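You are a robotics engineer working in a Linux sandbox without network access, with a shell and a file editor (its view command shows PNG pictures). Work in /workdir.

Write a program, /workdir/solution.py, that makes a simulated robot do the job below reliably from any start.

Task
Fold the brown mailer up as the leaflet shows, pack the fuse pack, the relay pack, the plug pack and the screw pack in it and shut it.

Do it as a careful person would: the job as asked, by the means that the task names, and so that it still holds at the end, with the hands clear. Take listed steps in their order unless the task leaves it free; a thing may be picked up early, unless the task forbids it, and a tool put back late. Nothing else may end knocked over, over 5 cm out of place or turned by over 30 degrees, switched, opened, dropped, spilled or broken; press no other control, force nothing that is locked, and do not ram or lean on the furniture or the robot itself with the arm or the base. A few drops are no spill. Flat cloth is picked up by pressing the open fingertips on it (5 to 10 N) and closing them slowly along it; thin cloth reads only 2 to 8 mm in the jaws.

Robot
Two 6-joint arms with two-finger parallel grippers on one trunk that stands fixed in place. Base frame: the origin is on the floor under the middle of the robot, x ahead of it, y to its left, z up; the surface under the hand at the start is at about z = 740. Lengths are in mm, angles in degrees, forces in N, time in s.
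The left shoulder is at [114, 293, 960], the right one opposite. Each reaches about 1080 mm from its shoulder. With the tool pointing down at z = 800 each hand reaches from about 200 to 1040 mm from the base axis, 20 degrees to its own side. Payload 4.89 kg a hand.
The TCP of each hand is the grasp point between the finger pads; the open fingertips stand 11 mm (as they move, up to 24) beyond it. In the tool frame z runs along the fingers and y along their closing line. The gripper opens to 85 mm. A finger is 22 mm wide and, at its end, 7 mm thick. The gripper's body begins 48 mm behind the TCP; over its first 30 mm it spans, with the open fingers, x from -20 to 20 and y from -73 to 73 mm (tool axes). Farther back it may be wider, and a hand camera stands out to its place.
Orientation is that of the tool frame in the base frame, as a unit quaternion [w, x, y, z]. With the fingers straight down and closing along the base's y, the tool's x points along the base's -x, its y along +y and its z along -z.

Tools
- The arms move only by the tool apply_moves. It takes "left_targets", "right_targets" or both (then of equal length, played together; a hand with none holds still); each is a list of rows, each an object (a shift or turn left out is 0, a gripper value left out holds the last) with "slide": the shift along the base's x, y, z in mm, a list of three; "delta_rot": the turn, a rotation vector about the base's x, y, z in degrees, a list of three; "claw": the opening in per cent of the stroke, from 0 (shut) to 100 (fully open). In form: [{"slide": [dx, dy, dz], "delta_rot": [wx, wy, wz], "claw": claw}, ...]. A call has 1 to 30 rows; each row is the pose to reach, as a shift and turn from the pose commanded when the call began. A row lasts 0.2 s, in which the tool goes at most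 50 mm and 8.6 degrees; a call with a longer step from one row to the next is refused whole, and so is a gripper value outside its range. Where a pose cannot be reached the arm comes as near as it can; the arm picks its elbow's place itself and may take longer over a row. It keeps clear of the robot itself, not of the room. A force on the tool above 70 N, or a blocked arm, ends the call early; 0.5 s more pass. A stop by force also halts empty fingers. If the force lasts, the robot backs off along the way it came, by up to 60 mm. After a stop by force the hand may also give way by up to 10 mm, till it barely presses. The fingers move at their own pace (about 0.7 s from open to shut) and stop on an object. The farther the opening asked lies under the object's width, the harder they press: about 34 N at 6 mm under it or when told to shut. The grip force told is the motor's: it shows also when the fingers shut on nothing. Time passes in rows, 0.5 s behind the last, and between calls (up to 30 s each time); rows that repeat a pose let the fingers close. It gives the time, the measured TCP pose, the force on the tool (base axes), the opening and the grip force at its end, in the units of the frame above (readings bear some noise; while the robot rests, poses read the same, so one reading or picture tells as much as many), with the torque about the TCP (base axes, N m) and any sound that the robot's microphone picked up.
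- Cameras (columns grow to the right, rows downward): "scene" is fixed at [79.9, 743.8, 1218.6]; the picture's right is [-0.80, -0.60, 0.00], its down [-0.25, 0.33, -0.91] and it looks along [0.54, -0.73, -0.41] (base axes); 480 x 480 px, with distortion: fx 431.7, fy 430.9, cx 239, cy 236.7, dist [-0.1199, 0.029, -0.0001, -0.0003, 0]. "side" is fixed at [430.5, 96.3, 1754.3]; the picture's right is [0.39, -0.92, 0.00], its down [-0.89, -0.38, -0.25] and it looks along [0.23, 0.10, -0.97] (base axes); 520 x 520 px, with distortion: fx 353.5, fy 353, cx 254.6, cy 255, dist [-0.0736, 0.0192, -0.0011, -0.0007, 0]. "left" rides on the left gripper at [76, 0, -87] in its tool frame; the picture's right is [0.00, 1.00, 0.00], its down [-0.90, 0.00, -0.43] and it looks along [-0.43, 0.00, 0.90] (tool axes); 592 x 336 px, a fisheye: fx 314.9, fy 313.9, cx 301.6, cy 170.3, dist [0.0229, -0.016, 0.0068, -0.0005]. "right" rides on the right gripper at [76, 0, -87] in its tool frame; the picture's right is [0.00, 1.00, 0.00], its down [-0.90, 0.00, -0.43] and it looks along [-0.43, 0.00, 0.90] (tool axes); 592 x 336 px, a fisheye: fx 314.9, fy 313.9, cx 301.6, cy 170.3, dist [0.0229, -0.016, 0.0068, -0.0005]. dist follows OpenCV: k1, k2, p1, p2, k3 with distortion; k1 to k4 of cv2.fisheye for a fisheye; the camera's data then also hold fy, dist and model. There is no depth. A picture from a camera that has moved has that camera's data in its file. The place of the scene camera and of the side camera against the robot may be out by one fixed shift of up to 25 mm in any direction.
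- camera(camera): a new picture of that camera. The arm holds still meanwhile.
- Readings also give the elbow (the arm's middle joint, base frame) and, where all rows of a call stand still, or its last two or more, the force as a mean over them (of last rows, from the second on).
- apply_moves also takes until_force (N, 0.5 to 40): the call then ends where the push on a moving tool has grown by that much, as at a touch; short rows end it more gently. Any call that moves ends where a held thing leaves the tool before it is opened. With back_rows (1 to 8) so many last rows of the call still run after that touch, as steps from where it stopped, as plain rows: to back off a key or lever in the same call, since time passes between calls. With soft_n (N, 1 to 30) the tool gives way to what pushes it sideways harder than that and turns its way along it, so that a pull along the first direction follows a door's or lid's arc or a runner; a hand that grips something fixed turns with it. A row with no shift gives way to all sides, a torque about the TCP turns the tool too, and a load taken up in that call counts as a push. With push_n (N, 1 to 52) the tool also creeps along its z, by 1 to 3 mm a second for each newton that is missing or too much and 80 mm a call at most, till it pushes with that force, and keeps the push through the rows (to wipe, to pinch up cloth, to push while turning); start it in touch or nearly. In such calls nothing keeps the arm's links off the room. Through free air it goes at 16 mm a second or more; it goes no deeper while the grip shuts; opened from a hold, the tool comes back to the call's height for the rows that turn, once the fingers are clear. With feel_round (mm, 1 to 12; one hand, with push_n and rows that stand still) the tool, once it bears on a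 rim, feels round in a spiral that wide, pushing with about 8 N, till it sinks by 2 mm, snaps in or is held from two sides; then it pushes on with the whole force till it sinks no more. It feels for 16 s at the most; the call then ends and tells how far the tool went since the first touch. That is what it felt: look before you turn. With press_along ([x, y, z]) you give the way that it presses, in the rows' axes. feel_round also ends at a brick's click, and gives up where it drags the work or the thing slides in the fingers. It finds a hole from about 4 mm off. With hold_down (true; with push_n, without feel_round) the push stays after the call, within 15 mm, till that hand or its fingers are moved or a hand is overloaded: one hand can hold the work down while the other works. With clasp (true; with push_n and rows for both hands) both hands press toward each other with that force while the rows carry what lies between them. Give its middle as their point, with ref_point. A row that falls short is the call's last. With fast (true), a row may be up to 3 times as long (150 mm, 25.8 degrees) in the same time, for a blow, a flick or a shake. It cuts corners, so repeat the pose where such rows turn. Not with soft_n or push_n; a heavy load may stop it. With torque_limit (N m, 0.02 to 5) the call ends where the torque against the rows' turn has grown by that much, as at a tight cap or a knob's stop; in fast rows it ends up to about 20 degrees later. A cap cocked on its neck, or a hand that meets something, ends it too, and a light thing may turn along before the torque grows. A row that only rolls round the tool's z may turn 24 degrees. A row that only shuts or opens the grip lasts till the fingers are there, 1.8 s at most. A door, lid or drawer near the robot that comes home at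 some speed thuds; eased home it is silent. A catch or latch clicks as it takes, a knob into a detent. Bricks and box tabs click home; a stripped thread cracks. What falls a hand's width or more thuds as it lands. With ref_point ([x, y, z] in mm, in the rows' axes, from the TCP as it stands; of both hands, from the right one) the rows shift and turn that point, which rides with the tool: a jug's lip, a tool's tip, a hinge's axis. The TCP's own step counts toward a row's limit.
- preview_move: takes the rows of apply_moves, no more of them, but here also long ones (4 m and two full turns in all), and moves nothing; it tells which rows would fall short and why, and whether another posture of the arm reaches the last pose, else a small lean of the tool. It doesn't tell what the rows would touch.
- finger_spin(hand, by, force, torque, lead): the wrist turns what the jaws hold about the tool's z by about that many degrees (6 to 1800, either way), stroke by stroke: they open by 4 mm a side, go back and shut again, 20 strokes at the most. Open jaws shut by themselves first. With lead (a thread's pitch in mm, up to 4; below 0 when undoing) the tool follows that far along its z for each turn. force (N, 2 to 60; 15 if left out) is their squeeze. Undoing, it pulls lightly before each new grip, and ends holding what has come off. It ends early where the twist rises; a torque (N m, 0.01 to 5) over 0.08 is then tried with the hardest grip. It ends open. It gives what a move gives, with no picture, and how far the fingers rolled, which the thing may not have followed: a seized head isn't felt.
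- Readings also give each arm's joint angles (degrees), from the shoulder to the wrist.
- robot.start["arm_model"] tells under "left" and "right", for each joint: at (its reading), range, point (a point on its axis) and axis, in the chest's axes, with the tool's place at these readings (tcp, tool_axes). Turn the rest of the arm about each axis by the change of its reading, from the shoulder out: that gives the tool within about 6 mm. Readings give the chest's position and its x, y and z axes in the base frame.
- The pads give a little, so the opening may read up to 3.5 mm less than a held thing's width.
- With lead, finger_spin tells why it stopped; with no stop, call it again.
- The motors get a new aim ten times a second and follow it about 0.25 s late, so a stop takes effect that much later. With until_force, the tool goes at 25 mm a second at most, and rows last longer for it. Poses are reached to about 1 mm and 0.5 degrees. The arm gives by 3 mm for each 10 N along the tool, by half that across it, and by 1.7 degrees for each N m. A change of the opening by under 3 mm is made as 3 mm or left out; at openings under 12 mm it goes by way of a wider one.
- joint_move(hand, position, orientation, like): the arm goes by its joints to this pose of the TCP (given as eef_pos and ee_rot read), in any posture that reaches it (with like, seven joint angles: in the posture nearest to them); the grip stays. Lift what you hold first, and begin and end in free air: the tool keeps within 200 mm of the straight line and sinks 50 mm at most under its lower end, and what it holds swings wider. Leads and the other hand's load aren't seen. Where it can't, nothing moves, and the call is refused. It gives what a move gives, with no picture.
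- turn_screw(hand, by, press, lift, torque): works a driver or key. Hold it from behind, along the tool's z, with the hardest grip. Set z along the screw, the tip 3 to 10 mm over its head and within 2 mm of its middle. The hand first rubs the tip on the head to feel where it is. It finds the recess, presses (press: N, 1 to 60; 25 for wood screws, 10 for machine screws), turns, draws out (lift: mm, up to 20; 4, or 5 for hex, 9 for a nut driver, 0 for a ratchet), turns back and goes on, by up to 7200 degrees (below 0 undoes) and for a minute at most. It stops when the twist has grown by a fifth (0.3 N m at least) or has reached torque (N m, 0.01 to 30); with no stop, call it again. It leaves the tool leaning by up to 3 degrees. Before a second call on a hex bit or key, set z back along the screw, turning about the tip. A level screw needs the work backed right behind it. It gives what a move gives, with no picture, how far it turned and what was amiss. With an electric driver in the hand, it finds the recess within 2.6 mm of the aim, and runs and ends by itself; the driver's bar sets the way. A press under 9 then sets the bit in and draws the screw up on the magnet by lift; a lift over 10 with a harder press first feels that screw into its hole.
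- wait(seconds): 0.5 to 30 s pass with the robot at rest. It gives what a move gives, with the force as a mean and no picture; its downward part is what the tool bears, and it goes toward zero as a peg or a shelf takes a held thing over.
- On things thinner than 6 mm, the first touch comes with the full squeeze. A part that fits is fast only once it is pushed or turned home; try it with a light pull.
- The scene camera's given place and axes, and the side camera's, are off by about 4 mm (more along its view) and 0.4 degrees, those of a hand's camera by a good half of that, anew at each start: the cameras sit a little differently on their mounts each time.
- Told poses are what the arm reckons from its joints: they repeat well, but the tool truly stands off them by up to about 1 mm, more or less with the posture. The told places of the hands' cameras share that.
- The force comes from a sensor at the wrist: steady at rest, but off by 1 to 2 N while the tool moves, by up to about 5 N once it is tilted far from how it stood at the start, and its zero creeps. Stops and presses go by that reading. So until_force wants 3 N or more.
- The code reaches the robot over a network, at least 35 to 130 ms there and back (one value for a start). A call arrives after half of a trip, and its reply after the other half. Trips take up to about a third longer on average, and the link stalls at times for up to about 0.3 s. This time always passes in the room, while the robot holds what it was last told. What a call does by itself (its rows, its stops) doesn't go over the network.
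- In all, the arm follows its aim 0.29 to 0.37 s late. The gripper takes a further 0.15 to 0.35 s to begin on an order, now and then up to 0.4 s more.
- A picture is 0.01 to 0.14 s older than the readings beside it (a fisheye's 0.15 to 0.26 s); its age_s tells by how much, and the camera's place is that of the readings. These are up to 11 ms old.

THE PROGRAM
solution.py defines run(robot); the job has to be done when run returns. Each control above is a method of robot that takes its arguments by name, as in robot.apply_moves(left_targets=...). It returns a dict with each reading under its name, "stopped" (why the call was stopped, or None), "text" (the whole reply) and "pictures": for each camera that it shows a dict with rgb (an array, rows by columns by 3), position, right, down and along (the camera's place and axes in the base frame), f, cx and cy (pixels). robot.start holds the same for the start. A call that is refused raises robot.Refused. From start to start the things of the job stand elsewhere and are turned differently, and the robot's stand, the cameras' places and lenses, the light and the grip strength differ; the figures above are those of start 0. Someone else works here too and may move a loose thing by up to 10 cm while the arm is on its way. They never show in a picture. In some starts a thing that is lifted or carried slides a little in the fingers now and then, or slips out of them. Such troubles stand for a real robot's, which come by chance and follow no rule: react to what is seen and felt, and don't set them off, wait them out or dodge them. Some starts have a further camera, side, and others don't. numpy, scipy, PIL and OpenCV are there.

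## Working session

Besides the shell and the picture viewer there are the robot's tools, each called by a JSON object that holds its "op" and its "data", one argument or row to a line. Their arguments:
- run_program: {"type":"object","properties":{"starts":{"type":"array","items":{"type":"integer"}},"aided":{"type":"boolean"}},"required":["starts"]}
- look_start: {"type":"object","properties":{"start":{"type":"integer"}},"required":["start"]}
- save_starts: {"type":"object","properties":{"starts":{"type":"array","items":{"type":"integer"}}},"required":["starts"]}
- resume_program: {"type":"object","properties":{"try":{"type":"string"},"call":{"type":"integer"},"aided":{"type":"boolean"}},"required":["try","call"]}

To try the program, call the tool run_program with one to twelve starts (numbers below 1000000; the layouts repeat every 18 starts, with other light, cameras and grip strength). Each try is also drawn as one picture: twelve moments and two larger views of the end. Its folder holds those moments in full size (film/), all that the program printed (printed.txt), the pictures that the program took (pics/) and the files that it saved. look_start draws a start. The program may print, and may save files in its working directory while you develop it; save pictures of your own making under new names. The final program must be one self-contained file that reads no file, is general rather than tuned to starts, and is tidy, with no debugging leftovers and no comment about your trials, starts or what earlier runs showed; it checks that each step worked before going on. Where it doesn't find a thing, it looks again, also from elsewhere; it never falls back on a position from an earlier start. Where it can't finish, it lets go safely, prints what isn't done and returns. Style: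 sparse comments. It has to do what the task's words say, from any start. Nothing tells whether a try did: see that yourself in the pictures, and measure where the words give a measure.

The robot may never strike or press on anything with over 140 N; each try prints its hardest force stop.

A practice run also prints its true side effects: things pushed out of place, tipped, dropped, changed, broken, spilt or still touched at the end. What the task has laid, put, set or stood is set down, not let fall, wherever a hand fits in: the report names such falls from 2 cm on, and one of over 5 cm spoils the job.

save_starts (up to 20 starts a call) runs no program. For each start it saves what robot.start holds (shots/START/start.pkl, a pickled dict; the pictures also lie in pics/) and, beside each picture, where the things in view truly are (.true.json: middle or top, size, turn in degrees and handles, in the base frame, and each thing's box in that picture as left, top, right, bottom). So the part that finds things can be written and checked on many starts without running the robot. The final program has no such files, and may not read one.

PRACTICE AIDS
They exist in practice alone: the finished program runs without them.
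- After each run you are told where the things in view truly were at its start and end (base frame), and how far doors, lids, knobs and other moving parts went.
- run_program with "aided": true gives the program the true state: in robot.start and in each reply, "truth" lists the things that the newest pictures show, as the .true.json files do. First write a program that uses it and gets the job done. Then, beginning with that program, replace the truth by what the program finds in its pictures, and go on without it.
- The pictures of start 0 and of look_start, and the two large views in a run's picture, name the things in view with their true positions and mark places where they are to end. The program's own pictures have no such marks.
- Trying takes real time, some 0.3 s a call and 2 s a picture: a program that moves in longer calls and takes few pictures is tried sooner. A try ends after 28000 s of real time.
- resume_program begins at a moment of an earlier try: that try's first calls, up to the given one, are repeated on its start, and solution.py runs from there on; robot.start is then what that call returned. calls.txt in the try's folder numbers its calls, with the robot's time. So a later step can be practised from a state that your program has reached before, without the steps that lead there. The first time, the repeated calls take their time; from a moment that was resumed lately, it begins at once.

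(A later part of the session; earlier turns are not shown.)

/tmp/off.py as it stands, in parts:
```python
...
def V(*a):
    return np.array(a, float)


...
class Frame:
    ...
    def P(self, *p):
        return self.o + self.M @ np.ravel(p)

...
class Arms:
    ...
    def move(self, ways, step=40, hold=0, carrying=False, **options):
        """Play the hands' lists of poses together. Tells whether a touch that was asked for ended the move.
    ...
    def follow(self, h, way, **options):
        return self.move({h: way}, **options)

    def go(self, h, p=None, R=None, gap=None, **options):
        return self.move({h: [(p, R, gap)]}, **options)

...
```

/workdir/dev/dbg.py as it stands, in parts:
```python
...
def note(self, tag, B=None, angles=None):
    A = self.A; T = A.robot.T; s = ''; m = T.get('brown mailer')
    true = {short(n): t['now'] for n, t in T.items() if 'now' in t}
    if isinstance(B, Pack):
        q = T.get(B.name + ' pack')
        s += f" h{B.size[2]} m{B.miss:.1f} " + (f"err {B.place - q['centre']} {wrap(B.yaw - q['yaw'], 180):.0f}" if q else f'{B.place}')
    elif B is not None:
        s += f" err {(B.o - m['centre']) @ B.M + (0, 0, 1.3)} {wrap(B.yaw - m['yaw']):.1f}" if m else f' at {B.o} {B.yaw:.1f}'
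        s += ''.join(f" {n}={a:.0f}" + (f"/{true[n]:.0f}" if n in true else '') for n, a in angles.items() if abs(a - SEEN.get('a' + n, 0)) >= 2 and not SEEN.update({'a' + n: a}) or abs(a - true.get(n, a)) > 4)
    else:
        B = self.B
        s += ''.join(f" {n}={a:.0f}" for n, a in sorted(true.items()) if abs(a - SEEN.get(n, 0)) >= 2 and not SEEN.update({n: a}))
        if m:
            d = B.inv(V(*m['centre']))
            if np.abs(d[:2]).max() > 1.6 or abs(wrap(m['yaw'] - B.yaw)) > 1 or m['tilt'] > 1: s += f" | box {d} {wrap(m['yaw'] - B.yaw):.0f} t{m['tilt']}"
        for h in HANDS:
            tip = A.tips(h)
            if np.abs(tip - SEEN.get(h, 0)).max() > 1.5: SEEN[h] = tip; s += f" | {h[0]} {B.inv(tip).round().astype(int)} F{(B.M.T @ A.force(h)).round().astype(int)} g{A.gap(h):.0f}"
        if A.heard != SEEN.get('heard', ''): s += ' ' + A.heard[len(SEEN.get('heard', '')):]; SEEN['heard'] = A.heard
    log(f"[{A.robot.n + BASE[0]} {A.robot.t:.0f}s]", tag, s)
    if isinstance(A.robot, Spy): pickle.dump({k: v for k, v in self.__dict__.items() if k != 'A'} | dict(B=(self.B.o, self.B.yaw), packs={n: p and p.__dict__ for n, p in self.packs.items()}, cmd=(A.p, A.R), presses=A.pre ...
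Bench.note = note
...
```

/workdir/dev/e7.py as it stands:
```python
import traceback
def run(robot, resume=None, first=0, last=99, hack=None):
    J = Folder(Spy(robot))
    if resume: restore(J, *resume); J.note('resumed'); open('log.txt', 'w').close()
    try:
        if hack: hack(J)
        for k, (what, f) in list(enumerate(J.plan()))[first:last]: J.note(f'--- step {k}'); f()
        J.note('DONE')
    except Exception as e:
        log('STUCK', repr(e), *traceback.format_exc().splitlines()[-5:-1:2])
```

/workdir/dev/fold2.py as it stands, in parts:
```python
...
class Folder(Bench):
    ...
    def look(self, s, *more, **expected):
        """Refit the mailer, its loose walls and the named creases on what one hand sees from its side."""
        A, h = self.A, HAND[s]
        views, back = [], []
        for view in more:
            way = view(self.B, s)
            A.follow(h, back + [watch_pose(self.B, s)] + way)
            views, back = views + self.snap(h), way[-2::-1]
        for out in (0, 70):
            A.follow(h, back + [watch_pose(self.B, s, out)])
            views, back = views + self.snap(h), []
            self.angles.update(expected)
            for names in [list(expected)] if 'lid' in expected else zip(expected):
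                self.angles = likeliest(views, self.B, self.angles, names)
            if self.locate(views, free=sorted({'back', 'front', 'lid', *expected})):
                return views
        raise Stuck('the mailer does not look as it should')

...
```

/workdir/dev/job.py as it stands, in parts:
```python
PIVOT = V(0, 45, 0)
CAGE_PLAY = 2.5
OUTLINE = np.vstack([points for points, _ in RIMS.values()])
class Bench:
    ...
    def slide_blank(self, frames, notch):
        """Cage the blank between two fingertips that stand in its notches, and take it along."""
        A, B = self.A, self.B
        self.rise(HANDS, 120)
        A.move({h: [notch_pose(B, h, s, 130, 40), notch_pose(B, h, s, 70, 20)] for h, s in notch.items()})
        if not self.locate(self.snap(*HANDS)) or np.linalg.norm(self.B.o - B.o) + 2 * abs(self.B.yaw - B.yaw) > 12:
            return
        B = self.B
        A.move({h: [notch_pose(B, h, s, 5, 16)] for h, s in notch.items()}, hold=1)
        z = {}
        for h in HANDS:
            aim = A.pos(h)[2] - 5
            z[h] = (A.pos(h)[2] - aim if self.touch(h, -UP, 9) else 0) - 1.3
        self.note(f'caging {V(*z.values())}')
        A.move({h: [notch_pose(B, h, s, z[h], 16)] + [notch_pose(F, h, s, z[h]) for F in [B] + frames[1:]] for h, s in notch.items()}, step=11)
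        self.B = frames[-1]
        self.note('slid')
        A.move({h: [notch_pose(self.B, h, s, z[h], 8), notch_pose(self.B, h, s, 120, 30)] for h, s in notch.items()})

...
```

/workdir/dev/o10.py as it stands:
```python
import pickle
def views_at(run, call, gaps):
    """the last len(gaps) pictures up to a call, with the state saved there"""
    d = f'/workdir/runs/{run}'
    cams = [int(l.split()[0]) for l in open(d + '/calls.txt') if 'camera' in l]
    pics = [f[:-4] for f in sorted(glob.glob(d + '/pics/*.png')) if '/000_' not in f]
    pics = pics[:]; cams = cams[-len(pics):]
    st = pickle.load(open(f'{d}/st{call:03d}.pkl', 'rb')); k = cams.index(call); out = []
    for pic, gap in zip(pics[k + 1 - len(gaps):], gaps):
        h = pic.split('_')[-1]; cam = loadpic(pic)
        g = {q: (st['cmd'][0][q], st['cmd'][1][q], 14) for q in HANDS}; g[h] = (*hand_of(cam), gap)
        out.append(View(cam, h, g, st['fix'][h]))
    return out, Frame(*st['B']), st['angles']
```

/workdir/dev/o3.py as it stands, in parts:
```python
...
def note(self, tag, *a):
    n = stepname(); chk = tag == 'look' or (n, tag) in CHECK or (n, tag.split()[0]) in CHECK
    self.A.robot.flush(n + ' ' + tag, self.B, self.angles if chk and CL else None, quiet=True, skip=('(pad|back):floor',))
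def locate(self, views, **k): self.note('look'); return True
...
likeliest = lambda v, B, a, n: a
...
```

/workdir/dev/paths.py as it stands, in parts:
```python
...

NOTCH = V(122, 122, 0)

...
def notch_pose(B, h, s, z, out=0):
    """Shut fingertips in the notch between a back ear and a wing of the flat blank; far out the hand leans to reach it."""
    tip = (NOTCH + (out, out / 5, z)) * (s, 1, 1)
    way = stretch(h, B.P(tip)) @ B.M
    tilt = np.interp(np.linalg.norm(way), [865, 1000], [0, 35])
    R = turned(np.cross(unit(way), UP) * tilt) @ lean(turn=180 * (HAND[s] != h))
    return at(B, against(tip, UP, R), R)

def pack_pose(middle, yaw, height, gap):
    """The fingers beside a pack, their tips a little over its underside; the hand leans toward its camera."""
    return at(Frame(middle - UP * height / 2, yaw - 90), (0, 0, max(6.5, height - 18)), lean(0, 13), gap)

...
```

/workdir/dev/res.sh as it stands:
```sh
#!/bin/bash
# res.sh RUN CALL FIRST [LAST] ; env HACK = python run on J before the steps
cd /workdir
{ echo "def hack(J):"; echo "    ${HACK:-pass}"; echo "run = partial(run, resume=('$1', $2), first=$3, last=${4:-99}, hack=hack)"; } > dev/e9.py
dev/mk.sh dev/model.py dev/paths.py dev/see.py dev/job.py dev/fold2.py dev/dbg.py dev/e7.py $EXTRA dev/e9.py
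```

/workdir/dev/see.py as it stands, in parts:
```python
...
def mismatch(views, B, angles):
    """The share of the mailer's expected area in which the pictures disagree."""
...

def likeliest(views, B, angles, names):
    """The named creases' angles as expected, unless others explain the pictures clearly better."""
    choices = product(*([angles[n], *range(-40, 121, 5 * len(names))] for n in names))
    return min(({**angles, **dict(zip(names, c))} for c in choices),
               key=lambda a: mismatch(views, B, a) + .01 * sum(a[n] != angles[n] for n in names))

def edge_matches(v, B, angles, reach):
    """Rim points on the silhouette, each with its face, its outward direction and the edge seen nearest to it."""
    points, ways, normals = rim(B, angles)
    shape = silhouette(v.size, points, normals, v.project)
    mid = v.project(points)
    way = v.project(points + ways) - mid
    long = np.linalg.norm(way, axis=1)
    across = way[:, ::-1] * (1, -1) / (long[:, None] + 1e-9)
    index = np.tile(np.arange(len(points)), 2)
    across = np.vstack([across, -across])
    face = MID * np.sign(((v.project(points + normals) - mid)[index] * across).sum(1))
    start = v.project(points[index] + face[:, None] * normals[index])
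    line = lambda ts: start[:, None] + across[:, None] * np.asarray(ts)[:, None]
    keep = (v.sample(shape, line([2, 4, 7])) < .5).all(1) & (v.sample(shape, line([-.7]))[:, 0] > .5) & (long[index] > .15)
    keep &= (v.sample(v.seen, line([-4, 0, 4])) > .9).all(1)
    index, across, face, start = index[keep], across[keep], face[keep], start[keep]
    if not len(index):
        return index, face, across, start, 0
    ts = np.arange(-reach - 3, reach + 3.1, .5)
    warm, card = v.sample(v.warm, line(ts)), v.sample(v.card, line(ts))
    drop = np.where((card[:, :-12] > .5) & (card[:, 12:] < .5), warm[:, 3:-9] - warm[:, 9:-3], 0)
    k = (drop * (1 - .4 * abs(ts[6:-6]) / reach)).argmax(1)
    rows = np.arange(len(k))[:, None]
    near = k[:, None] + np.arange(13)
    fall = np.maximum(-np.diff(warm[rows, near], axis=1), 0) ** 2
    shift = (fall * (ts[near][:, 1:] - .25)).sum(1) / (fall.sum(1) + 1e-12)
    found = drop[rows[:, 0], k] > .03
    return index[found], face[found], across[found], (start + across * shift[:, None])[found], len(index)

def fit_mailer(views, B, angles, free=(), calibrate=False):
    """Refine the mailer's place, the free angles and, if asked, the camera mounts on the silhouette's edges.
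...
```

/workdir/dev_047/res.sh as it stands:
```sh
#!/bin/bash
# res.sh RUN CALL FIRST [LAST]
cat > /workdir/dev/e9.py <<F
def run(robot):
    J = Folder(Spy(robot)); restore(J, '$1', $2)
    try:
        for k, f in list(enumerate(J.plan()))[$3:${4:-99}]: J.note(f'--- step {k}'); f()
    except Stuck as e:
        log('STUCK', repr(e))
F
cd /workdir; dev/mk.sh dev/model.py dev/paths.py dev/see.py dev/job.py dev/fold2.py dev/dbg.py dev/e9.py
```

View /workdir/dev/a.png

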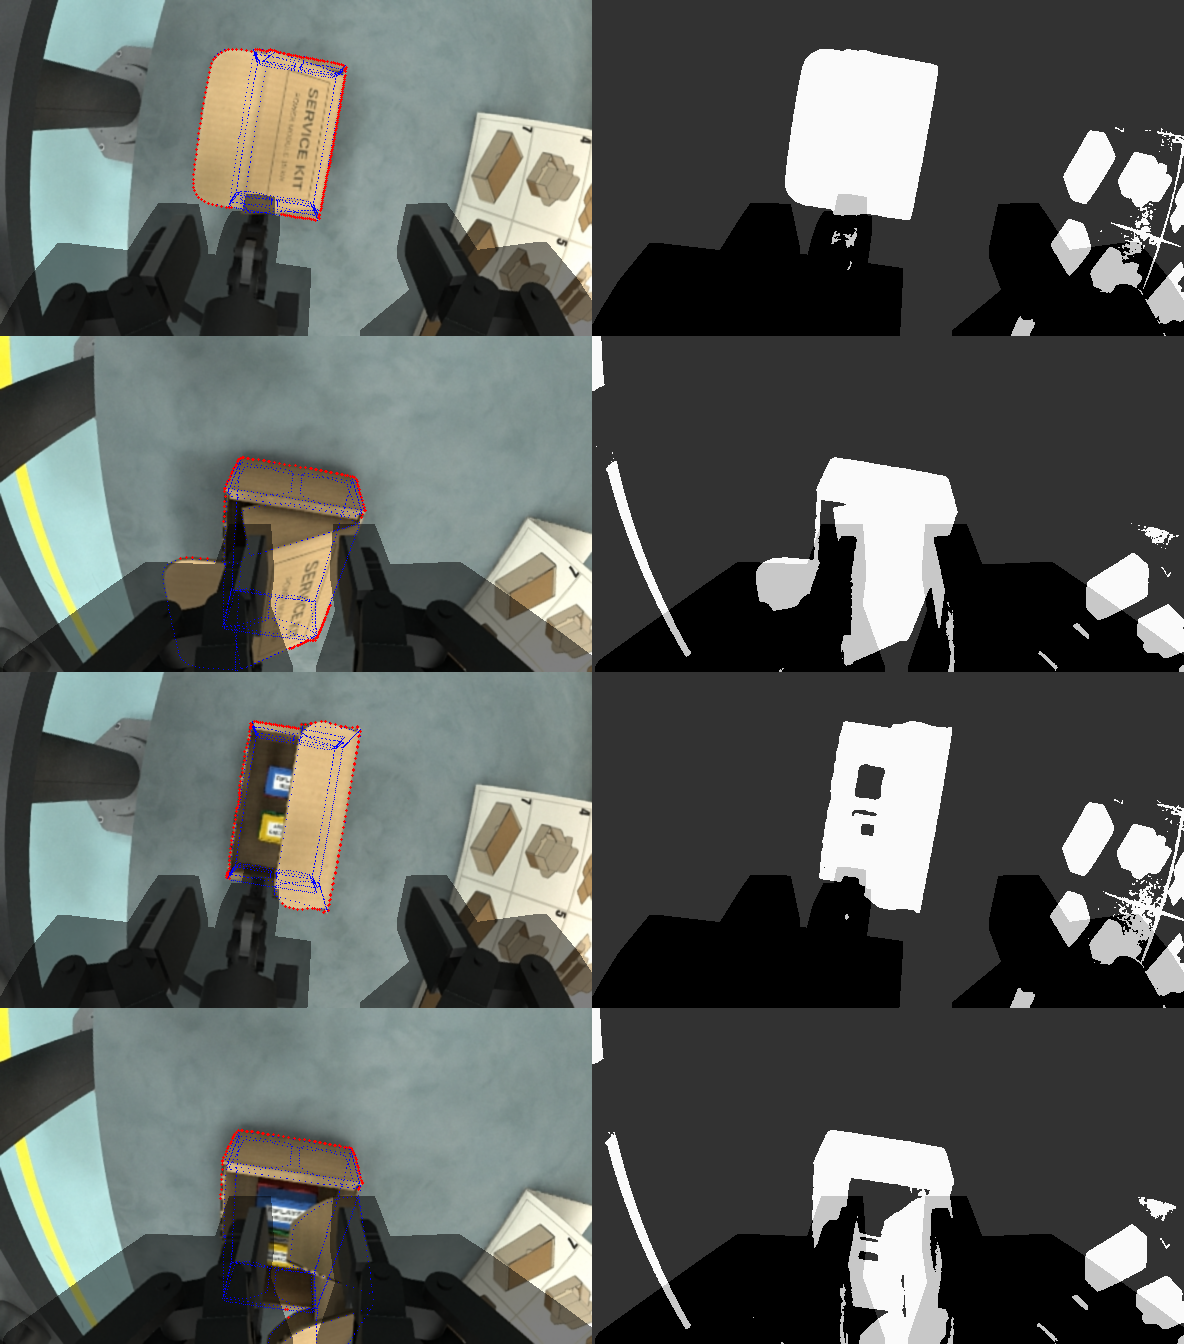

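```bash
cd /workdir; python3 - <<'E'
p='dev/see.py'; s=open(p).read()
a=s.index('def likeliest'); b=s.index('def edge_matches')
s=s[:a]+'''def likeliest(views, B, angles, names):
    """The named creases' angles as believed, unless others explain the pictures clearly better."""
    ranges = {'lid': range(0, 91, 5), 'flap': range(0, 106, 15)}
    choices = product(*([angles[n], *ranges.get(n, range(-40, 121, 5))] for n in names))
    return min(({**angles, **dict(zip(names, c))} for c in choices),
               key=lambda a: mismatch(views, B, a) + .01 * any(a[n] != angles[n] for n in names))

'''+s[b:]
open(p,'w').write(s)
p='dev/fold2.py'; s=open(p).read()
old=s[s.index("            self.angles.update(expected)\n"):s.index("                return views\n")]
s=s.replace(old,'''            B, self.angles, *_ = fit_mailer(views, self.B, {**self.angles, **expected}, free)
            for names in [list(expected)] if 'lid' in expected else zip(expected):
                self.angles = likeliest(views, B, self.angles, names)
            if self.locate(views, free=free):
''').replace("        views, back = [], []\n        for view in more","        free = sorted({'back', 'front', 'lid', *expected})\n        views, back = [], []\n        for view in more")
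open(p,'w').write(s)
E
sed -i 's/^likeliest = .*/likeliest = lambda v, B, a, n: a; fit_mailer = lambda v, B, a, f: (B, a)/' dev/o3.py
cat > dev/o11.py <<'E'
for run, call, gaps, exp in (('054_start19', 383, (85, 85, 30), (89, 90)), ('054_start19', 396, (85, 30), (0, 70)), ('054_start19', 413, (85, 85, 30), (89, 90)), ('054_start19', 430, (85, 85, 30), (89, 90))):
    vs, B, an = views_at(run, call, gaps); free = ['back', 'flap', 'front', 'lid']; t = time.time()
    an.update(lid=exp[0], flap=exp[1], back=90, front=90)
    B1, an, *_ = fit_mailer(vs, B, an, free); a1 = an['lid'], an['flap']
    an = likeliest(vs, B1, an, ['lid', 'flap']); a2 = an['lid'], an['flap']
    B2, an, share, _ = fit_mailer(vs, B, an, free)
    print(call, np.round([a1, a2, (an['lid'], an['flap'])]).tolist(), share, time.time() - t)
E
dev/off.sh dev/paths.py dev/see.py dev/tv.py dev/o10.py dev/o11.py
```

```text
383 [[86.0, 91.0], [55.0, 30.0], [55.0, 30.0]] 0.9120879120879121 0.5678064823150635
396 [[1.0, 66.0], [1.0, 66.0], [1.0, 65.0]] 0.9644268774703557 0.42376136779785156
413 [[86.0, 87.0], [0.0, 0.0], [2.0, 11.0]] 0.8177777777777778 0.5830731391906738
430 [[85.0, 90.0], [85.0, 90.0], [85.0, 91.0]] 0.9590834697217676 0.5813641548156738
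```

```bash
cd /workdir; sed -i "s/'lid': range(0, 91, 5)/'lid': range(-10, 91, 5)/" dev/see.py; sed -n 1,40p runs/050_start19/log.txt | cut -c1-170; sed -n 58,70p runs/050_start19/calls.txt | cut -c1-200; ls runs/050_start19 | grep -v pkl; grep -h "slid\|caging" runs/04[67]*/log.txt runs/050*/log.txt | cut -c1-150
```

```text
[0 0s] --- step 0  | box [ -5. -34.   1.] -88 t0 | l [-255   30  285] F[0 0 0] g85 | r [287   8 233] F[0 0 0] g85
[12 13s] fit search=True share 1.00 spread 0.3  err [-1.  -0.1  0.3] -0.3
[12 13s] limits 384 876  | l [ -83 -186  303] F[-1  0  1] g85 | r [-73 200 303] F[0 0 0] g85
   touch 14 stopped in row 11 (right hand): the force on the tool changed by as much as was asked; the commanded pose now 
[14 21s] table 740.1  | r [ 0 30  3] F[0 0 1] g0
[16 25s] --- step 1  | r [ 66 334 216] F[0 0 0] g0
[19 29s] plug at 120  h17 m0.7 err [-0.3  0.   0.6] 0
[22 32s] plug at 34  h17 m0.6 err [-0.5  0.3  0.6] 0
[25 37s] grasped  | r [ 32 323   4] F[0 0 0] g38
[30 46s] parked  | r [  8 356 100] F[ 0  0 -1] g54
[33 50s] fuse at 120  h17 m0.7 err [0.9 0.6 0.6] 0
[36 52s] fuse at 34  h17 m0.5 err [0.6 1.  0.6] 0
[39 57s] grasped  | l [  84 -242    3] F[-1  0  1] g40
[44 65s] parked  | l [  89 -328  101] F[-1  0  0] g56
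[47 69s] relay at 120  h17 m0.6 err [1.5 0.  0.6] -0
[50 72s] relay at 34  h17 m0.5 err [1.7 0.5 0.6] -0
[53 77s] grasped  | l [   4 -204    4] F[0 0 4] g36
[58 87s] parked  | l [ -32 -344  100] F[-1  0  0] g52
[62 92s] fit search=False share 0.79 spread 0.4  err [-1.7  0.3 -0.6] -0.3
[65 97s] caging [-2.1 -2. ]  | box [ 1.7 -0.3  1.9] 0 t0 | l [-137  125    0] F[-1  0  1] g0 | r [138 125   0] F[0 0 1] g0
   STOP 66 stopped in row 5 (right hand): the force on the tool passed its limit at 70 N (the readings are from after the
[68 109s] slid  | box [-11.2  -4.7   1.9] -3 t0 | l [-121  122    0] F[ 3 -1  7] g0 | r [123 122   0] F[ 3 -2  6] g0
[75 118s] fit search=False share 0.99 spread 0.3  err [-0.5  1.  -0.6] 0.4
[87 130s] fit search=False share 1.00 spread 0.2  err [-0.5  0.8 -0.6] 0.4
[92 140s] edge 0.1 2.2 7.0  | l [ 0 96  6] F[-1 -4 24] g0 | r [  -1 -126    0] F[-1 -7  3] g40
[93 143s] scooped  back=3 | box [0.5 0.2 4.9] -0 t3 | r [  -1 -124    6] F[ 2 -4 -1] g40
[95 153s] up  back=109 front=5 | box [-0.4 72.2 52.9] -0 t109 | r [  2  94 150] F[ 1 -2  0] g40
[102 169s] rocked  back=52 front=1 | box [1.4 1.3 1.9] 3 t0 | l [-180    2    6] F[ 2 -4 41] g63 | r [  50 -134   89] F[ 0  0 -1] g30
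[105 173s] fit search=False share 1.00 spread 0.7  err [-0.1  0.4 -0.6] -0.3 back=53/52
[105 173s] --- step 2  | r [133  -7 165] F[ 0  0 -1] g30
[106 180s] entry  | r [65 94 25] F[ 2 -1 -1] g0
[109 196s] overbent  back=162 bearL=-76 bearR=-76 | r [31 24 15] F[ 3  1 15] g0
[110 200s] eased  bearL=-42 bearR=-42 | r [172  76  73] F[ 1 -1 -2] g0
[111 206s] squared  | r [181  22  55] F[ 0 -1 -2] g0
[114 211s] fit search=False share 0.99 spread 0.7  err [-0.2  0.4 -0.6] -0.4 back=89/162 bearL=-40/-42 bearR=-41/-42
[114 211s] --- step 3  | r [135   2 164] F[ 0  0 -1] g30
[117 218s] --- step 4  back=88 | l [-76  27   7] F[ 1 -5 37] g0
[121 226s] edge 0.3 2.2 3.2  | r [ -45 -126    0] F[ 1 -3  0] g40
[122 229s] scooped  front=6 | r [ -44 -125    3] F[ 1 -4  0] g40
[123 233s] up  front=93 | r [-35 -63  51] F[-2 -4  0] g0
58 86.7 s apply_moves
59 90.5 s apply_moves
60 91.6 s wait
61 91.7 s camera
62 91.8 s camera
63 93.2 s apply_moves
64 95.0 s apply_moves
65 96.6 s apply_moves
66 98.0 s apply_moves
67 104.8 s apply_moves
68 109.4 s apply_moves
69 111.2 s apply_moves
70 112.3 s apply_moves
calls.txt
film
film.png
log.txt
pics
printed.txt
solution.py
[49 71s] caging [-1.7 -0.8]  | l [-138  125    0] F[0 0 1] g0 | r [139 125   0] F[-1  0  1] g0
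[51 81s] slid  | box [-7.1 -3.8  2.3] -2 t0 | l [-121  121    0] F[ 2 -1  4] g0 | r [123 122   0] F[ 2 -1  3] g0
[62 96s] caging [-2.  -1.5]  | box [ 1.6 -0.   2.1] 0 t0 | l [-137  125    0] F[-1  0  1] g0 | r [138 125   0] F[0 0 0] g0
[49 72s] caging [-1.5 -2.3]  | l [138 125   0] F[0 0 0] g0 | r [-138  125    0] F[ 0 -1  1] g0
[51 82s] slid  | box [11.9 -4.   1.9] 3 t0 | l [122 122   0] F[0 1 3] g0 | r [-123  122   -1] F[-2 -4  7] g0
[65 100s] caging [-2.  -2.2]  | l [-138  125    0] F[0 0 1] g0 | r [138 125  -1] F[1 0 1] g0
[67 110s] slid  | box [10.2 -4.7  0.9] 2 t0 | l [-123  122    0] F[-3 -2  7] g0 | r [121 121   0] F[-3  0  8] g0
[64 90s] caging [-1.6 -1.1]  | l [-137  125    0] F[0 1 1] g0 | r [138 125   0] F[1 1 0] g0
[65 96s] slid  | box [-9.2 -4.7  1. ] -2 t0 | l [-122  121    0] F[2 0 4] g0 | r [123 122   0] F[ 2 -1  3] g0
[66 99s] caging [-1.4 -1.2]  | l [-138  125    0] F[0 1 1] g0 | r [138 125   0] F[0 0 0] g0
[67 104s] slid  | box [ 34.3 -17.7   1.9] 4 t0 | l [-122  122    0] F[1 0 2] g0 | r [123 122   2] F[ 4 -3 11] g0
[81 123s] caging [-1.8 -1.8]  | l [-138  126    0] F[0 1 1] g0 | r [138 125   0] F[0 0 0] g0
[82 126s] slid  | box [11.2 -4.7  0.9] 2 t0 | l [-124  123    0] F[-3 -2  6] g0 | r [120 122   0] F[-1  0  2] g0
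[49 71s] caging [-0.9 -1.2]  | l [138 125   0] F[0 0 0] g0 | r [-138  126    0] F[0 0 1] g0
[51 82s] slid  | box [12.  -4.   2.5] 3 t0 | l [121 122   0] F[-1  2  2] g0 | r [-122  122    0] F[-2 -2  4] g0
[65 100s] caging [-1.2 -1. ]  | l [-138  125    0] F[0 0 0] g0 | r [138 125   0] F[0 0 1] g0
[67 110s] slid  | box [10.2 -4.6  2.5] 2 t0 | l [-124  122    0] F[-4 -2  6] g0 | r [121 121   0] F[-2  1  2] g0
[65 97s] caging [-2.1 -2. ]  | box [ 1.7 -0.3  1.9] 0 t0 | l [-137  125    0] F[-1  0  1] g0 | r [138 125   0] F[0 0 1] g0
[68 109s] slid  | box [-11.2  -4.7   1.9] -3 t0 | l [-121  122    0] F[ 3 -1  7] g0 | r [123 122   0] F[ 3 -2  6] g0
[67 92s] caging [-1.8 -1.3]  | l [-138  126    0] F[0 0 1] g0 | r [139 125   0] F[0 0 1] g0
[68 97s] slid  | box [-7.1 -3.8  1. ] -2 t0 | l [-120  121    0] F[3 0 8] g0 | r [123 122   0] F[ 2 -2  3] g0
[58 79s] caging [-1.6 -2. ]  | l [138 125   0] F[0 0 0] g0 | r [-138  126    0] F[0 0 1] g0
[60 90s] slid  | box [12.  -4.   1.3] 3 t0 | l [122 122   0] F[-1  4  6] g0 | r [-123  122   -1] F[-3 -4  6] g0
[74 108s] caging [-1.4 -1.7]  | l [-138  125    0] F[0 0 0] g0 | r [138 125   0] F[0 0 1] g0
[76 119s] slid  | box [11.2 -4.6  1.3] 2 t0 | l [-123  122    0] F[-2  0  3] g0 | r [121 122   0] F[-3  1  5] g0
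```

```bash
cd /workdir; python3 - <<'E'
p='dev/job.py'; s=open(p).read()
old="""        A.move({h: [notch_pose(B, h, s, z[h], 16)] + [notch_pose(F, h, s, z[h]) for F in [B] + frames[1:]] for h, s in notch.items()}, step=11)
"""
new="""        A.move({h: [notch_pose(B, h, s, z[h], out) for out in (16, 0)] for h, s in notch.items()}, step=2.5, hold=1)
        A.move({h: [notch_pose(F, h, s, z[h]) for F in frames[1:]] for h, s in notch.items()}, step=11)
"""
assert old in s
s=s.replace(old,new).replace("CAGE_PLAY = 2.5","CAGE_PLAY = 3")
open(p,'w').write(s)
p='dev/paths.py'; s=open(p).read()
s=s.replace("NOTCH = V(122, 122, 0)","NOTCH = V(123, 122, 0)")
open(p,'w').write(s)
E
cat > dev/e8.py <<'E'
def drop_at(J, **places):
    real = J.deliver
    def deliver(h, pack, way, room):
        if pack.name not in places: return real(h, pack, way, room)
        u, v, z = places.pop(pack.name); B = J.B; A = J.A
        end = pack_pose(B.P(u, v, z + 8.5), B.yaw + 90, 17, 0)
        A.follow(h, [(p, R, None) for p, R, _ in way[:3] + [end]], hold=2)
        A.go(h, gap=pack.size[1] + 5); J.carried = None
        A.follow(h, [(p, R, None) for p, R, _ in [way[3]]])
        J.note('DROPPED')
        return False
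    J.deliver = deliver
E
grep -n "step 15" runs/050_start19/log.txt | cut -c1-60; c=$(grep "step 15" runs/050_start19/log.txt | sed 's/\[\([0-9]*\).*/\1/'); EXTRA=dev/e8.py HACK="drop_at(J, fuse=(-52,-4,80), relay=(-122,-10,75), plug=(93,-8,80), screw=(76,-6,80))" dev/res.sh 050_start19 $c 15 20
```

```text
102:[236 494s] --- step 15  | l [-325  -13  216] F[0 1 0] g3
```

{"op": "resume_program", "data": {
  "try": "050_start19",
  "call": 236,
  "aided": true
}}

```text
start 19: the program ran to its end; ended at 494 s after 0 calls; force stops 1, the hardest at 70 N; side effects: none; picture: runs/055_start19/film.png
truly, at the start (base frame, mm): brown mailer middle [616.0, 5.0, 741.0], turned -178.0 degrees; fuse pack middle [524.0, 243.0, 748.0], turned -22.0 degrees; brown mailer inside top [616.0, 1.0, 743.0], turned -178.0 degrees; relay pack middle [605.0, 209.0, 748.0], turned -85.0 degrees; plug pack middle [595.0, -318.0, 748.0], turned 100.0 degrees; screw pack middle [591.0, -455.0, 748.0], turned -178.0 degrees; brown mailer tuck flap middle [623.0, -239.0, 741.0], turned to -0.0 degrees (shut 90.0, open 0.0); brown mailer lid middle [621.0, -161.0, 741.0], turned to -0.0 degrees (shut 90.0, open 0.0); brown mailer left lid wing middle [724.0, -158.0, 741.0], turned to 0.0 degrees (shut 90.0, open 0.0); brown mailer right lid wing middle [517.0, -164.0, 741.0], turned to 0.0 degrees (shut 90.0, open 0.0); brown mailer back wall middle [618.0, -79.0, 741.0], turned to -0.0 degrees (shut 90.0, open 0.0); brown mailer left back ear middle [732.0, -74.0, 741.0], turned to 0.0 degrees (shut 90.0, open 0.0); brown mailer left front ear middle [727.0, 90.0, 741.0], turned to -0.0 degrees (shut 90.0, open 0.0); brown mailer front wall middle [614.0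, 88.0, 741.0], turned to 0.0 degrees (shut 90.0, open 0.0); brown mailer right back ear middle [505.0, -81.0, 741.0], turned to 0.0 degrees (shut 90.0, open 0.0); brown mailer right front ear middle [500.0, 84.0, 741.0], turned to -0.0 degrees (shut 90.0, open 0.0)
truly, at the end (base frame, mm): brown mailer middle [587.0, 5.0, 741.0], turned -87.0 degrees; fuse pack middle [519.0, 330.0, 748.0], turned 0.0 degrees; brown mailer inside top [591.0, 6.0, 743.0], turned -87.0 degrees; relay pack middle [640.0, 350.0, 748.0], turned -1.0 degrees; plug pack middle [620.0, -350.0, 748.0], turned 180.0 degrees; screw pack middle [591.0, -455.0, 748.0], turned -178.0 degrees; brown mailer left lid wing middle [636.0, 111.0, 853.0], turned to 0.2 degrees (shut 90.0, open 0.0); brown mailer right lid wing middle [645.0, -96.0, 853.0], turned to 0.2 degrees (shut 90.0, open 0.0); brown mailer left wall top middle [583.0, 95.0, 800.0], turned to 93.1 degrees (shut 90.0, open 0.0); brown mailer right wall top middle [591.0, -85.0, 801.0], turned to 88.5 degrees (shut 90.0, open 0.0); brown mailer left outer wall middle [583.0, 99.0, 771.0], turned to 89.5 degrees (shut 90.0, open 0.0); brown mailer left front ear middle [552.0, 94.0, 770.0], turned to 89.5 degrees (shut 90.0, open 0.0); brown mailer left inner wall middle [583.0, 92.0, 771.0], turned to 86.2 degrees (shut 90.0, open 0.0); brown mailer left back ear middle [613.0, 97.0, 770.0], turned to 89.5 degrees (shut 90.0, open 0.0); brown mailer right outer wall middle [591.0, -88.0, 771.0], turned to 89.5 degrees (shut 90.0, open 0.0); brown mailer right front ear middle [560.0, -86.0, 770.0], turned to 89.5 degrees (shut 90.0, open 0.0)
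truly, parts that move: brown mailer tuck flap turns from 90 (shut) to 0 (open) degrees: -0 at the start, -0 to -0 on the way, -0 at the end; brown mailer lid turns from 90 (shut) to 0 (open) degrees: -0 at the start, -0 to 1 on the way, 0.7 at the end; brown mailer left lid wing turns from 90 (shut) to 0 (open) degrees: 0 at the start, 0 to 0.3 on the way, 0.2 at the end; brown mailer right lid wing turns from 90 (shut) to 0 (open) degrees: 0 at the start, 0 to 0.3 on the way, 0.2 at the end; brown mailer back wall turns from 90 (shut) to 0 (open) degrees: -0 at the start, -0 to 161.6 on the way, 89.6 at the end; brown mailer left back ear turns from 90 (shut) to 0 (open) degrees: 0 at the start, -75.6 to 145.9 on the way, 89.5 at the end; brown mailer left front ear turns from 90 (shut) to 0 (open) degrees: -0 at the start, -72.5 to 144.1 on the way, 89.5 at the end; brown mailer front wall turns from 90 (shut) to 0 (open) degrees: 0 at the start, 0 to 159.2 on the way, 89.3 at the end
```

```bash
cd /workdir; dev/L | sed -E 's/(bear|fear|inner|outer|top)[LR]=[0-9/]+ ?//g' | cut -c1-150
```

```text
== /workdir/runs/055_start19
[236 494s] --- step 15 
STUCK AttributeError("Can't get local object 'drop_at.<locals>.deliver'")                                                                ~~~~~~^^^^^^^
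```

```bash
cd /workdir; sed -i "s/if k != 'A'}/if k != 'A' and not callable(v)}/" dev/dbg.py; EXTRA=dev/e8.py HACK="drop_at(J, fuse=(-52,-4,80), relay=(-122,-10,75), plug=(93,-8,80), screw=(76,-6,80))" dev/res.sh 050_start19 236 15 20
```

```text
(no output)
```

{"op": "resume_program", "data": {
  "try": "050_start19",
  "call": 236,
  "aided": true
}}

```text
start 19: the program ran to its end; ended at 697 s after 141 calls; force stops 0; side effects: sk fuses was dropped, not set down; sk screws was dropped, not set down; fuse pack was let fall 8 cm into its place; screw pack was let fall 6 cm into its place; picture: runs/056_start19/film.png
truly, at the start (base frame, mm): brown mailer middle [616.0, 5.0, 741.0], turned -178.0 degrees; fuse pack middle [524.0, 243.0, 748.0], turned -22.0 degrees; brown mailer inside top [616.0, 1.0, 743.0], turned -178.0 degrees; relay pack middle [605.0, 209.0, 748.0], turned -85.0 degrees; plug pack middle [595.0, -318.0, 748.0], turned 100.0 degrees; screw pack middle [591.0, -455.0, 748.0], turned -178.0 degrees; brown mailer tuck flap middle [623.0, -239.0, 741.0], turned to -0.0 degrees (shut 90.0, open 0.0); brown mailer lid middle [621.0, -161.0, 741.0], turned to -0.0 degrees (shut 90.0, open 0.0); brown mailer left lid wing middle [724.0, -158.0, 741.0], turned to 0.0 degrees (shut 90.0, open 0.0); brown mailer right lid wing middle [517.0, -164.0, 741.0], turned to 0.0 degrees (shut 90.0, open 0.0); brown mailer back wall middle [618.0, -79.0, 741.0], turned to -0.0 degrees (shut 90.0, open 0.0); brown mailer left back ear middle [732.0, -74.0, 741.0], turned to 0.0 degrees (shut 90.0, open 0.0); brown mailer left front ear middle [727.0, 90.0, 741.0], turned to -0.0 degrees (shut 90.0, open 0.0); brown mailer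 front wall middle [614.0, 88.0, 741.0], turned to 0.0 degrees (shut 90.0, open 0.0); brown mailer right back ear middle [505.0, -81.0, 741.0], turned to 0.0 degrees (shut 90.0, open 0.0); brown mailer right front ear middle [500.0, 84.0, 741.0], turned to -0.0 degrees (shut 90.0, open 0.0)
truly, at the end (base frame, mm): brown mailer middle [587.0, 5.0, 741.0], turned -87.0 degrees; fuse pack middle [579.0, 58.0, 751.0], turned 2.0 degrees; brown mailer inside top [591.0, 6.0, 743.0], turned -87.0 degrees; relay pack middle [587.0, 22.0, 761.0], turned 2.0 degrees; plug pack middle [590.0, -20.0, 751.0], turned -180.0 degrees; screw pack middle [578.0, -51.0, 761.0], turned -180.0 degrees; brown mailer left lid wing middle [636.0, 111.0, 853.0], turned to 0.2 degrees (shut 90.0, open 0.0); brown mailer right lid wing middle [646.0, -96.0, 853.0], turned to 0.2 degrees (shut 90.0, open 0.0); brown mailer left wall top middle [583.0, 95.0, 800.0], turned to 93.1 degrees (shut 90.0, open 0.0); brown mailer right wall top middle [591.0, -85.0, 801.0], turned to 88.5 degrees (shut 90.0, open 0.0); brown mailer tuck flap middle [641.0, 8.0, 931.0], turned to -0.0 degrees (shut 90.0, open 0.0); brown mailer left outer wall middle [583.0, 99.0, 771.0], turned to 89.5 degrees (shut 90.0, open 0.0); brown mailer right outer wall middle [591.0, -88.0, 771.0], turned to 89.5 degrees (shut 90.0, open 0.0); brown mailer left inner wall middle [583.0, 92.0, 771.0], turned to 86.2 degrees (shut 90.0, open 0.0); brown mailer right inner wall middle [591.0, -81.0, 772.0], turned to 90.8 degrees (shut 90.0, open 0.0); brown mailer lid middle [641.0, 8.0, 853.0], turned to 0.6 degrees (shut 90.0, open 0.0)
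truly, parts that move: brown mailer tuck flap turns from 90 (shut) to 0 (open) degrees: -0 at the start, -0 to -0 on the way, -0 at the end; brown mailer lid turns from 90 (shut) to 0 (open) degrees: -0 at the start, -0 to 0.7 on the way, 0.6 at the end; brown mailer left lid wing turns from 90 (shut) to 0 (open) degrees: 0 at the start, 0 to 0.2 on the way, 0.2 at the end; brown mailer right lid wing turns from 90 (shut) to 0 (open) degrees: 0 at the start, 0 to 0.2 on the way, 0.2 at the end; brown mailer back wall turns from 90 (shut) to 0 (open) degrees: -0 at the start, -0 to 89.6 on the way, 89.6 at the end; brown mailer left back ear turns from 90 (shut) to 0 (open) degrees: 0 at the start, 0 to 89.5 on the way, 89.5 at the end; brown mailer left front ear turns from 90 (shut) to 0 (open) degrees: -0 at the start, -0 to 89.5 on the way, 89.5 at the end; brown mailer front wall turns from 90 (shut) to 0 (open) degrees: 0 at the start, 0 to 89.4 on the way, 89.4 at the end
```

```bash
cd /workdir; dev/L | sed -E 's/(bear|fear|inner|outer|top)[LR]=[0-9/]+ ?//g' | cut -c1-150
```

```text
== /workdir/runs/056_start19
[236 494s] --- step 15 
[239 497s] fuse at 120  h17 m0.6 err [ 1.  -0.2  0.6] -0
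[242 499s] fuse at 34  h17 m0.5 err [1.1 0.1 0.6] -0
[245 504s] grasped  front=89 | l [-327  -52    3] F[1 2 1] g40
[248 510s] DROPPED  back=90 | l [-29  -4  87] F[0 2 0] g45
[248 510s] set down 
[254 517s] fit search=False share 0.94 spread 0.9  err [-0.6  0.1  0.4] -0.6 back=89/90 front=90/89 lid=2/1 
[254 517s] SLIP seen  h17 m1.8 err [3.9 1.  0.2] -2
[257 521s] fuse at 120  h17 m1.2 err [ 1.3 -0.6  0.2] -1
[260 525s] fit search=False share 0.95 spread 0.9  err [-0.9  0.1  0.4] -0.6
[260 525s] --- step 16  | l [-135    0  165] F[0 1 0] g30
[263 530s] relay at 120  h17 m0.6 err [1.  0.2 0.6] 0
[266 532s] relay at 34  h17 m0.5 err [0.9 0.2 0.6] 0
[269 537s] grasped  | l [-342   70    3] F[1 2 1] g36
[272 543s] DROPPED  | l [-29  -4  87] F[0 1 1] g41
[272 543s] set down 
[278 550s] fit search=False share 0.93 spread 1.0  err [-1.3 -0.2  0.4] -0.7
[278 550s] SLIP seen  h17 m0.7 err [ 0.8 -0.8  0.6] -0
[281 554s] relay at 120  h17 m0.6 err [ 0.7 -0.4  0.6] -0
[285 564s] SHOVED  | l [-191  -11   18] F[3 1 6] g0
[289 569s] relay at 120  h17 m0.5 err [ 0.9 -0.3  0.6] -0
[292 572s] relay at 34  h17 m0.5 err [1.2 0.1 0.6] 0
[295 577s] grasped  | l [-191  -11    4] F[1 2 1] g36
[299 585s] set down  | l [-28   2  24] F[1 1 1] g42
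[305 592s] fit search=False share 0.94 spread 0.9  err [-0.6  0.1  0.4] -0.6
[305 592s] stowed  h36 m1.6 err [ 1.4 -0.3 -0.3] 1
[305 592s] --- step 17  | l [-136    0  165] F[1 0 0] g30
[308 595s] plug at 120  h17 m0.7 err [-0.  -0.   0.6] -1
[311 598s] plug at 34  h17 m0.5 err [-0.4  0.4  0.6] -0
[314 603s] grasped  | r [357  18   4] F[ 0  0 -1] g38
[317 608s] DROPPED  | r [29 -4 88] F[ 0  0 -1] g43
[317 608s] set down 
[323 615s] fit search=False share 0.96 spread 0.9  err [ 0.1 -0.2  0.4] -0.5
[323 615s] SLIP seen  h17 m0.7 err [-0.1 -0.   0.6] -1
[326 620s] plug at 120  h17 m0.6 err [0.1 0.2 0.6] -0
[330 630s] SHOVED  | r [206  -9  18] F[-2  0  4] g0
[334 635s] plug at 120  h17 m0.7 err [-0.1  0.7  0.6] -0
[337 638s] plug at 34  h17 m0.5 err [-0.4  1.3  0.6] -1
[340 643s] grasped  | r [206  -8   4] F[ 0  0 -1] g38
[344 652s] set down  | r [28  2  8] F[ 0  1 -1] g44
[350 659s] fit search=False share 0.96 spread 1.1  err [0.1 0.1 0.4] -0.5
[350 659s] stowed  h17 m1.7 err [2.7 0.6 0.2] 0
[350 659s] --- step 18  | r [136  -1 165] F[ 0  0 -1] g30
[353 664s] screw at 120  h17 m0.7 err [-0.5  0.8  0.6] 0
[356 666s] screw at 34  h17 m0.6 err [-0.6  0.9  0.6] 0
[359 671s] grasped  | r [460 -17   5] F[0 0 0] g34
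[362 678s] DROPPED  | r [30 -6 87] F[ 0  0 -1] g39
[362 678s] set down 
[368 685s] fit search=False share 0.95 spread 1.0  err [ 0.3 -0.2  0.4] -0.5
[368 685s] SLIP seen  h17 m2.5 err [ 8.9  0.1 -9.8] 2
[371 690s] screw at 120  h17 m2.2 err [ 5.2  1.  -9.8] -1
[374 694s] fit search=False share 0.96 spread 1.0  err [ 0.3 -0.4  0.4] -0.5
[374 694s] --- step 19  | r [136  -1 165] F[0 0 0] g30
[377 696s] fit search=False share 0.94 spread 0.8  err [-0.8  0.2  0.4] -0.6
[377 696s] DONE  | l [-134   -1  165] F[0 1 0] g30
```

```bash
cd /workdir; EXTRA=dev/e8.py HACK="drop_at(J, fuse=(-29,-4,80), relay=(-29,0,70), plug=(33,-4,80), screw=(33,-4,80))" dev/res.sh 050_start19 236 15 20; grep -n -B3 -A3 "STUCK\|held thing" runs/047_start34/log.txt | tail -12 | cut -c1-200
```

```text
96-[218 458s] entry  outerR=36 topR=1 | l [-96 -16  55] F[-1 -3 33] g18 | r [186 -16  43] F[ 3 -1  0] g0
97-[220 463s] opened  fearR=90 innerR=12 outerR=90 topR=39 | r [ 86 -16  80] F[2 1 2] g56
98:   STOP 223 stopped in row 3 (right hand): the held thing left the tool; the commanded pose is now the measured one
99-[226 473s] bent 3.6  bearR=90 innerR=107 topR=73 | r [ 90 -16  33] F[ 3 -1 -1] g10 
100-[227 474s] dragged 6  innerR=100 topR=80 | r [ 91 -16  30] F[4 0 6] g10 heard: click, click
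101-[230 480s] seated  innerR=87 topR=93 | r [ 87 -16  61] F[ 0 -6 21] g0
--
121-[275 546s] plug at 120  h17 m0.6 err [ 0.8  0.2 -0. ] -0
122-[278 549s] plug at 34  h17 m0.5 err [ 0.8  0.5 -0. ] -1
123-[281 554s] grasped  | r [361  61   5] F[0 0 1] g38
124:   STOP 282 stopped in row 11 (right hand): the held thing left the tool; the commanded pose is now the measured one
125:STUCK Slipped('a pack slipped out of the fingers')
```

{"op": "resume_program", "data": {
  "try": "050_start19",
  "call": 236,
  "aided": true
}}

```text
start 19: the program ran to its end; ended at 741 s after 186 calls; force stops 0; side effects: sk fuses was dropped, not set down; sk relays was dropped, not set down; sk plugs was dropped, not set down; sk screws was dropped, not set down; fuse pack was let fall 8 cm into its place; relay pack was let fall 5 cm into its place; picture: runs/057_start19/film.png
truly, at the start (base frame, mm): brown mailer middle [616.0, 5.0, 741.0], turned -178.0 degrees; fuse pack middle [524.0, 243.0, 748.0], turned -22.0 degrees; brown mailer inside top [616.0, 1.0, 743.0], turned -178.0 degrees; relay pack middle [605.0, 209.0, 748.0], turned -85.0 degrees; plug pack middle [595.0, -318.0, 748.0], turned 100.0 degrees; screw pack middle [591.0, -455.0, 748.0], turned -178.0 degrees; brown mailer tuck flap middle [623.0, -239.0, 741.0], turned to -0.0 degrees (shut 90.0, open 0.0); brown mailer lid middle [621.0, -161.0, 741.0], turned to -0.0 degrees (shut 90.0, open 0.0); brown mailer left lid wing middle [724.0, -158.0, 741.0], turned to 0.0 degrees (shut 90.0, open 0.0); brown mailer right lid wing middle [517.0, -164.0, 741.0], turned to 0.0 degrees (shut 90.0, open 0.0); brown mailer back wall middle [618.0, -79.0, 741.0], turned to -0.0 degrees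 (shut 90.0, open 0.0); brown mailer left back ear middle [732.0, -74.0, 741.0], turned to 0.0 degrees (shut 90.0, open 0.0); brown mailer left front ear middle [727.0, 90.0, 741.0], turned to -0.0 degrees (shut 90.0, open 0.0); brown mailer front wall middle [614.0, 88.0, 741.0], turned to 0.0 degrees (shut 90.0, open 0.0); brown mailer right back ear middle [505.0, -81.0, 741.0], turned to 0.0 degrees (shut 90.0, open 0.0); brown mailer right front ear middle [500.0, 84.0, 741.0], turned to -0.0 degrees (shut 90.0, open 0.0)
truly, at the end (base frame, mm): brown mailer middle [587.0, 5.0, 741.0], turned -87.0 degrees; fuse pack middle [579.0, 35.0, 751.0], turned 2.0 degrees; brown mailer inside top [591.0, 5.0, 743.0], turned -87.0 degrees; relay pack middle [586.0, 35.0, 768.0], turned 2.0 degrees; plug pack middle [583.0, -28.0, 751.0], turned -179.0 degrees; screw pack middle [584.0, -30.0, 768.0], turned -174.0 degrees; brown mailer left lid wing middle [636.0, 111.0, 853.0], turned to 0.2 degrees (shut 90.0, open 0.0); brown mailer right lid wing middle [645.0, -96.0, 853.0], turned to 0.2 degrees (shut 90.0, open 0.0); brown mailer left wall top middle [583.0, 95.0, 800.0], turned to 93.1 degrees (shut 90.0, open 0.0); brown mailer right wall top middle [591.0, -85.0, 801.0], turned to 88.5 degrees (shut 90.0, open 0.0); brown mailer tuck flap middle [641.0, 8.0, 931.0], turned to -0.0 degrees (shut 90.0, open 0.0); brown mailer left outer wall middle [583.0, 99.0, 771.0], turned to 89.5 degrees (shut 90.0, open 0.0); brown mailer right outer wall middle [591.0, -88.0, 771.0], turned to 89.5 degrees (shut 90.0, open 0.0); brown mailer left inner wall middle [583.0, 92.0, 771.0], turned to 86.2 degrees (shut 90.0, open 0.0); brown mailer right inner wall middle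 [591.0, -81.0, 772.0], turned to 90.8 degrees (shut 90.0, open 0.0); brown mailer lid middle [641.0, 8.0, 853.0], turned to 0.5 degrees (shut 90.0, open 0.0)
truly, parts that move: brown mailer tuck flap turns from 90 (shut) to 0 (open) degrees: -0 at the start, -0 to -0 on the way, -0 at the end; brown mailer lid turns from 90 (shut) to 0 (open) degrees: -0 at the start, -0 to 0.7 on the way, 0.5 at the end; brown mailer left lid wing turns from 90 (shut) to 0 (open) degrees: 0 at the start, 0 to 0.2 on the way, 0.2 at the end; brown mailer right lid wing turns from 90 (shut) to 0 (open) degrees: 0 at the start, 0 to 0.2 on the way, 0.2 at the end; brown mailer back wall turns from 90 (shut) to 0 (open) degrees: -0 at the start, -0 to 89.7 on the way, 89.7 at the end; brown mailer left back ear turns from 90 (shut) to 0 (open) degrees: 0 at the start, 0 to 89.5 on the way, 89.5 at the end; brown mailer left front ear turns from 90 (shut) to 0 (open) degrees: -0 at the start, -0 to 89.5 on the way, 89.5 at the end; brown mailer front wall turns from 90 (shut) to 0 (open) degrees: 0 at the start, 0 to 89.4 on the way, 89.4 at the end
```

```bash
cd /workdir; dev/L | sed -E 's/(bear|fear|inner|outer|top)[LR]=[0-9/]+ ?//g' | grep -v "fit search\|---" | cut -c1-110
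```

```text
== /workdir/runs/057_start19
[239 496s] fuse at 120  h17 m0.5 err [0.6 0.1 0.6] -0
[242 499s] fuse at 34  h17 m0.5 err [1.  0.  0.6] -0
[245 504s] grasped  front=89 | l [-327  -52    3] F[1 2 0] g40
[248 510s] DROPPED  back=90 | l [-29  -4  87] F[0 1 0] g45
[248 510s] set down 
[254 517s] SLIP seen  h17 m1.8 err [4.9 0.  0.2] 0
[257 522s] fuse at 120  h17 m0.7 err [ 1.6 -0.2  0.2] 0
[260 525s] fuse at 34  | l [-29  -5  43] F[0 2 1] g48
[277 547s] fuse at 120  h17 m0.8 err [ 2.2 -0.   0.2] -0
[280 549s] fuse at 34  | r [333 -41 229] F[0 0 0] g85
[300 576s] relay at 120  h17 m0.6 err [1.2 0.2 0.6] 0
[303 579s] relay at 34  h17 m0.5 err [0.9 0.2 0.6] 0
[306 584s] grasped  | l [-342   69    4] F[0 1 3] g36
[309 591s] DROPPED  | l [-30  -4  87] F[0 2 0] g41
[309 591s] set down 
[315 598s] SLIP seen  h17 m0.6 err [ 1.1 -0.   0.2] -0
[318 602s] relay at 120  h17 m0.7 err [0.7 0.1 0.2] -0
[321 605s] relay at 34  h17 m0.6 err [ 0.8 -0.1  0.2] 0
[324 610s] grasped  | l [-33   0  25] F[0 1 1] g36
[328 616s] set down  | l [-29   2  26] F[0 1 1] g42
[334 624s] stowed  h17 m0.7 err [ 1.8 -0.2  0.2] 0
[337 627s] plug at 120  h17 m0.7 err [0.1 0.2 0.6] -1
[340 630s] plug at 34  h17 m0.5 err [-0.   0.5  0.6] -0
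[343 635s] grasped  | r [356  19   4] F[ 0  0 -1] g38
[346 640s] DROPPED  | r [29 -4 87] F[ 0  0 -1] g43
[346 640s] set down 
[352 647s] SLIP seen  h17 m1.9 err [3.7 0.6 0.2] 0
[355 652s] plug at 120  h17 m1.3 err [2.6 0.2 0.2] 0
[358 654s] plug at 34  | r [32 -2 43] F[ 0  0 -1] g46
[375 677s] plug at 120  h17 m1.4 err [2.2 0.5 0.2] -0
[378 680s] plug at 34  | l [-326  -13  229] F[0 1 0] g85
[398 707s] screw at 120  h17 m0.7 err [-0.3  0.4  0.6] -0
[401 710s] screw at 34  h17 m0.5 err [-0.4  0.9  0.6] -0
[404 715s] grasped  | r [459 -15   4] F[0 0 0] g34
[407 721s] DROPPED  | r [29 -4 88] F[ 0  0 -1] g39
[407 721s] set down 
[413 728s] SLIP seen  h17 m0.7 err [0.6 0.7 0.2] -0
[416 732s] screw at 120  h17 m0.7 err [0.5 0.7 0.2] 0
[422 741s] DONE  | l [-134   -1  165] F[0 1 1] g30
```

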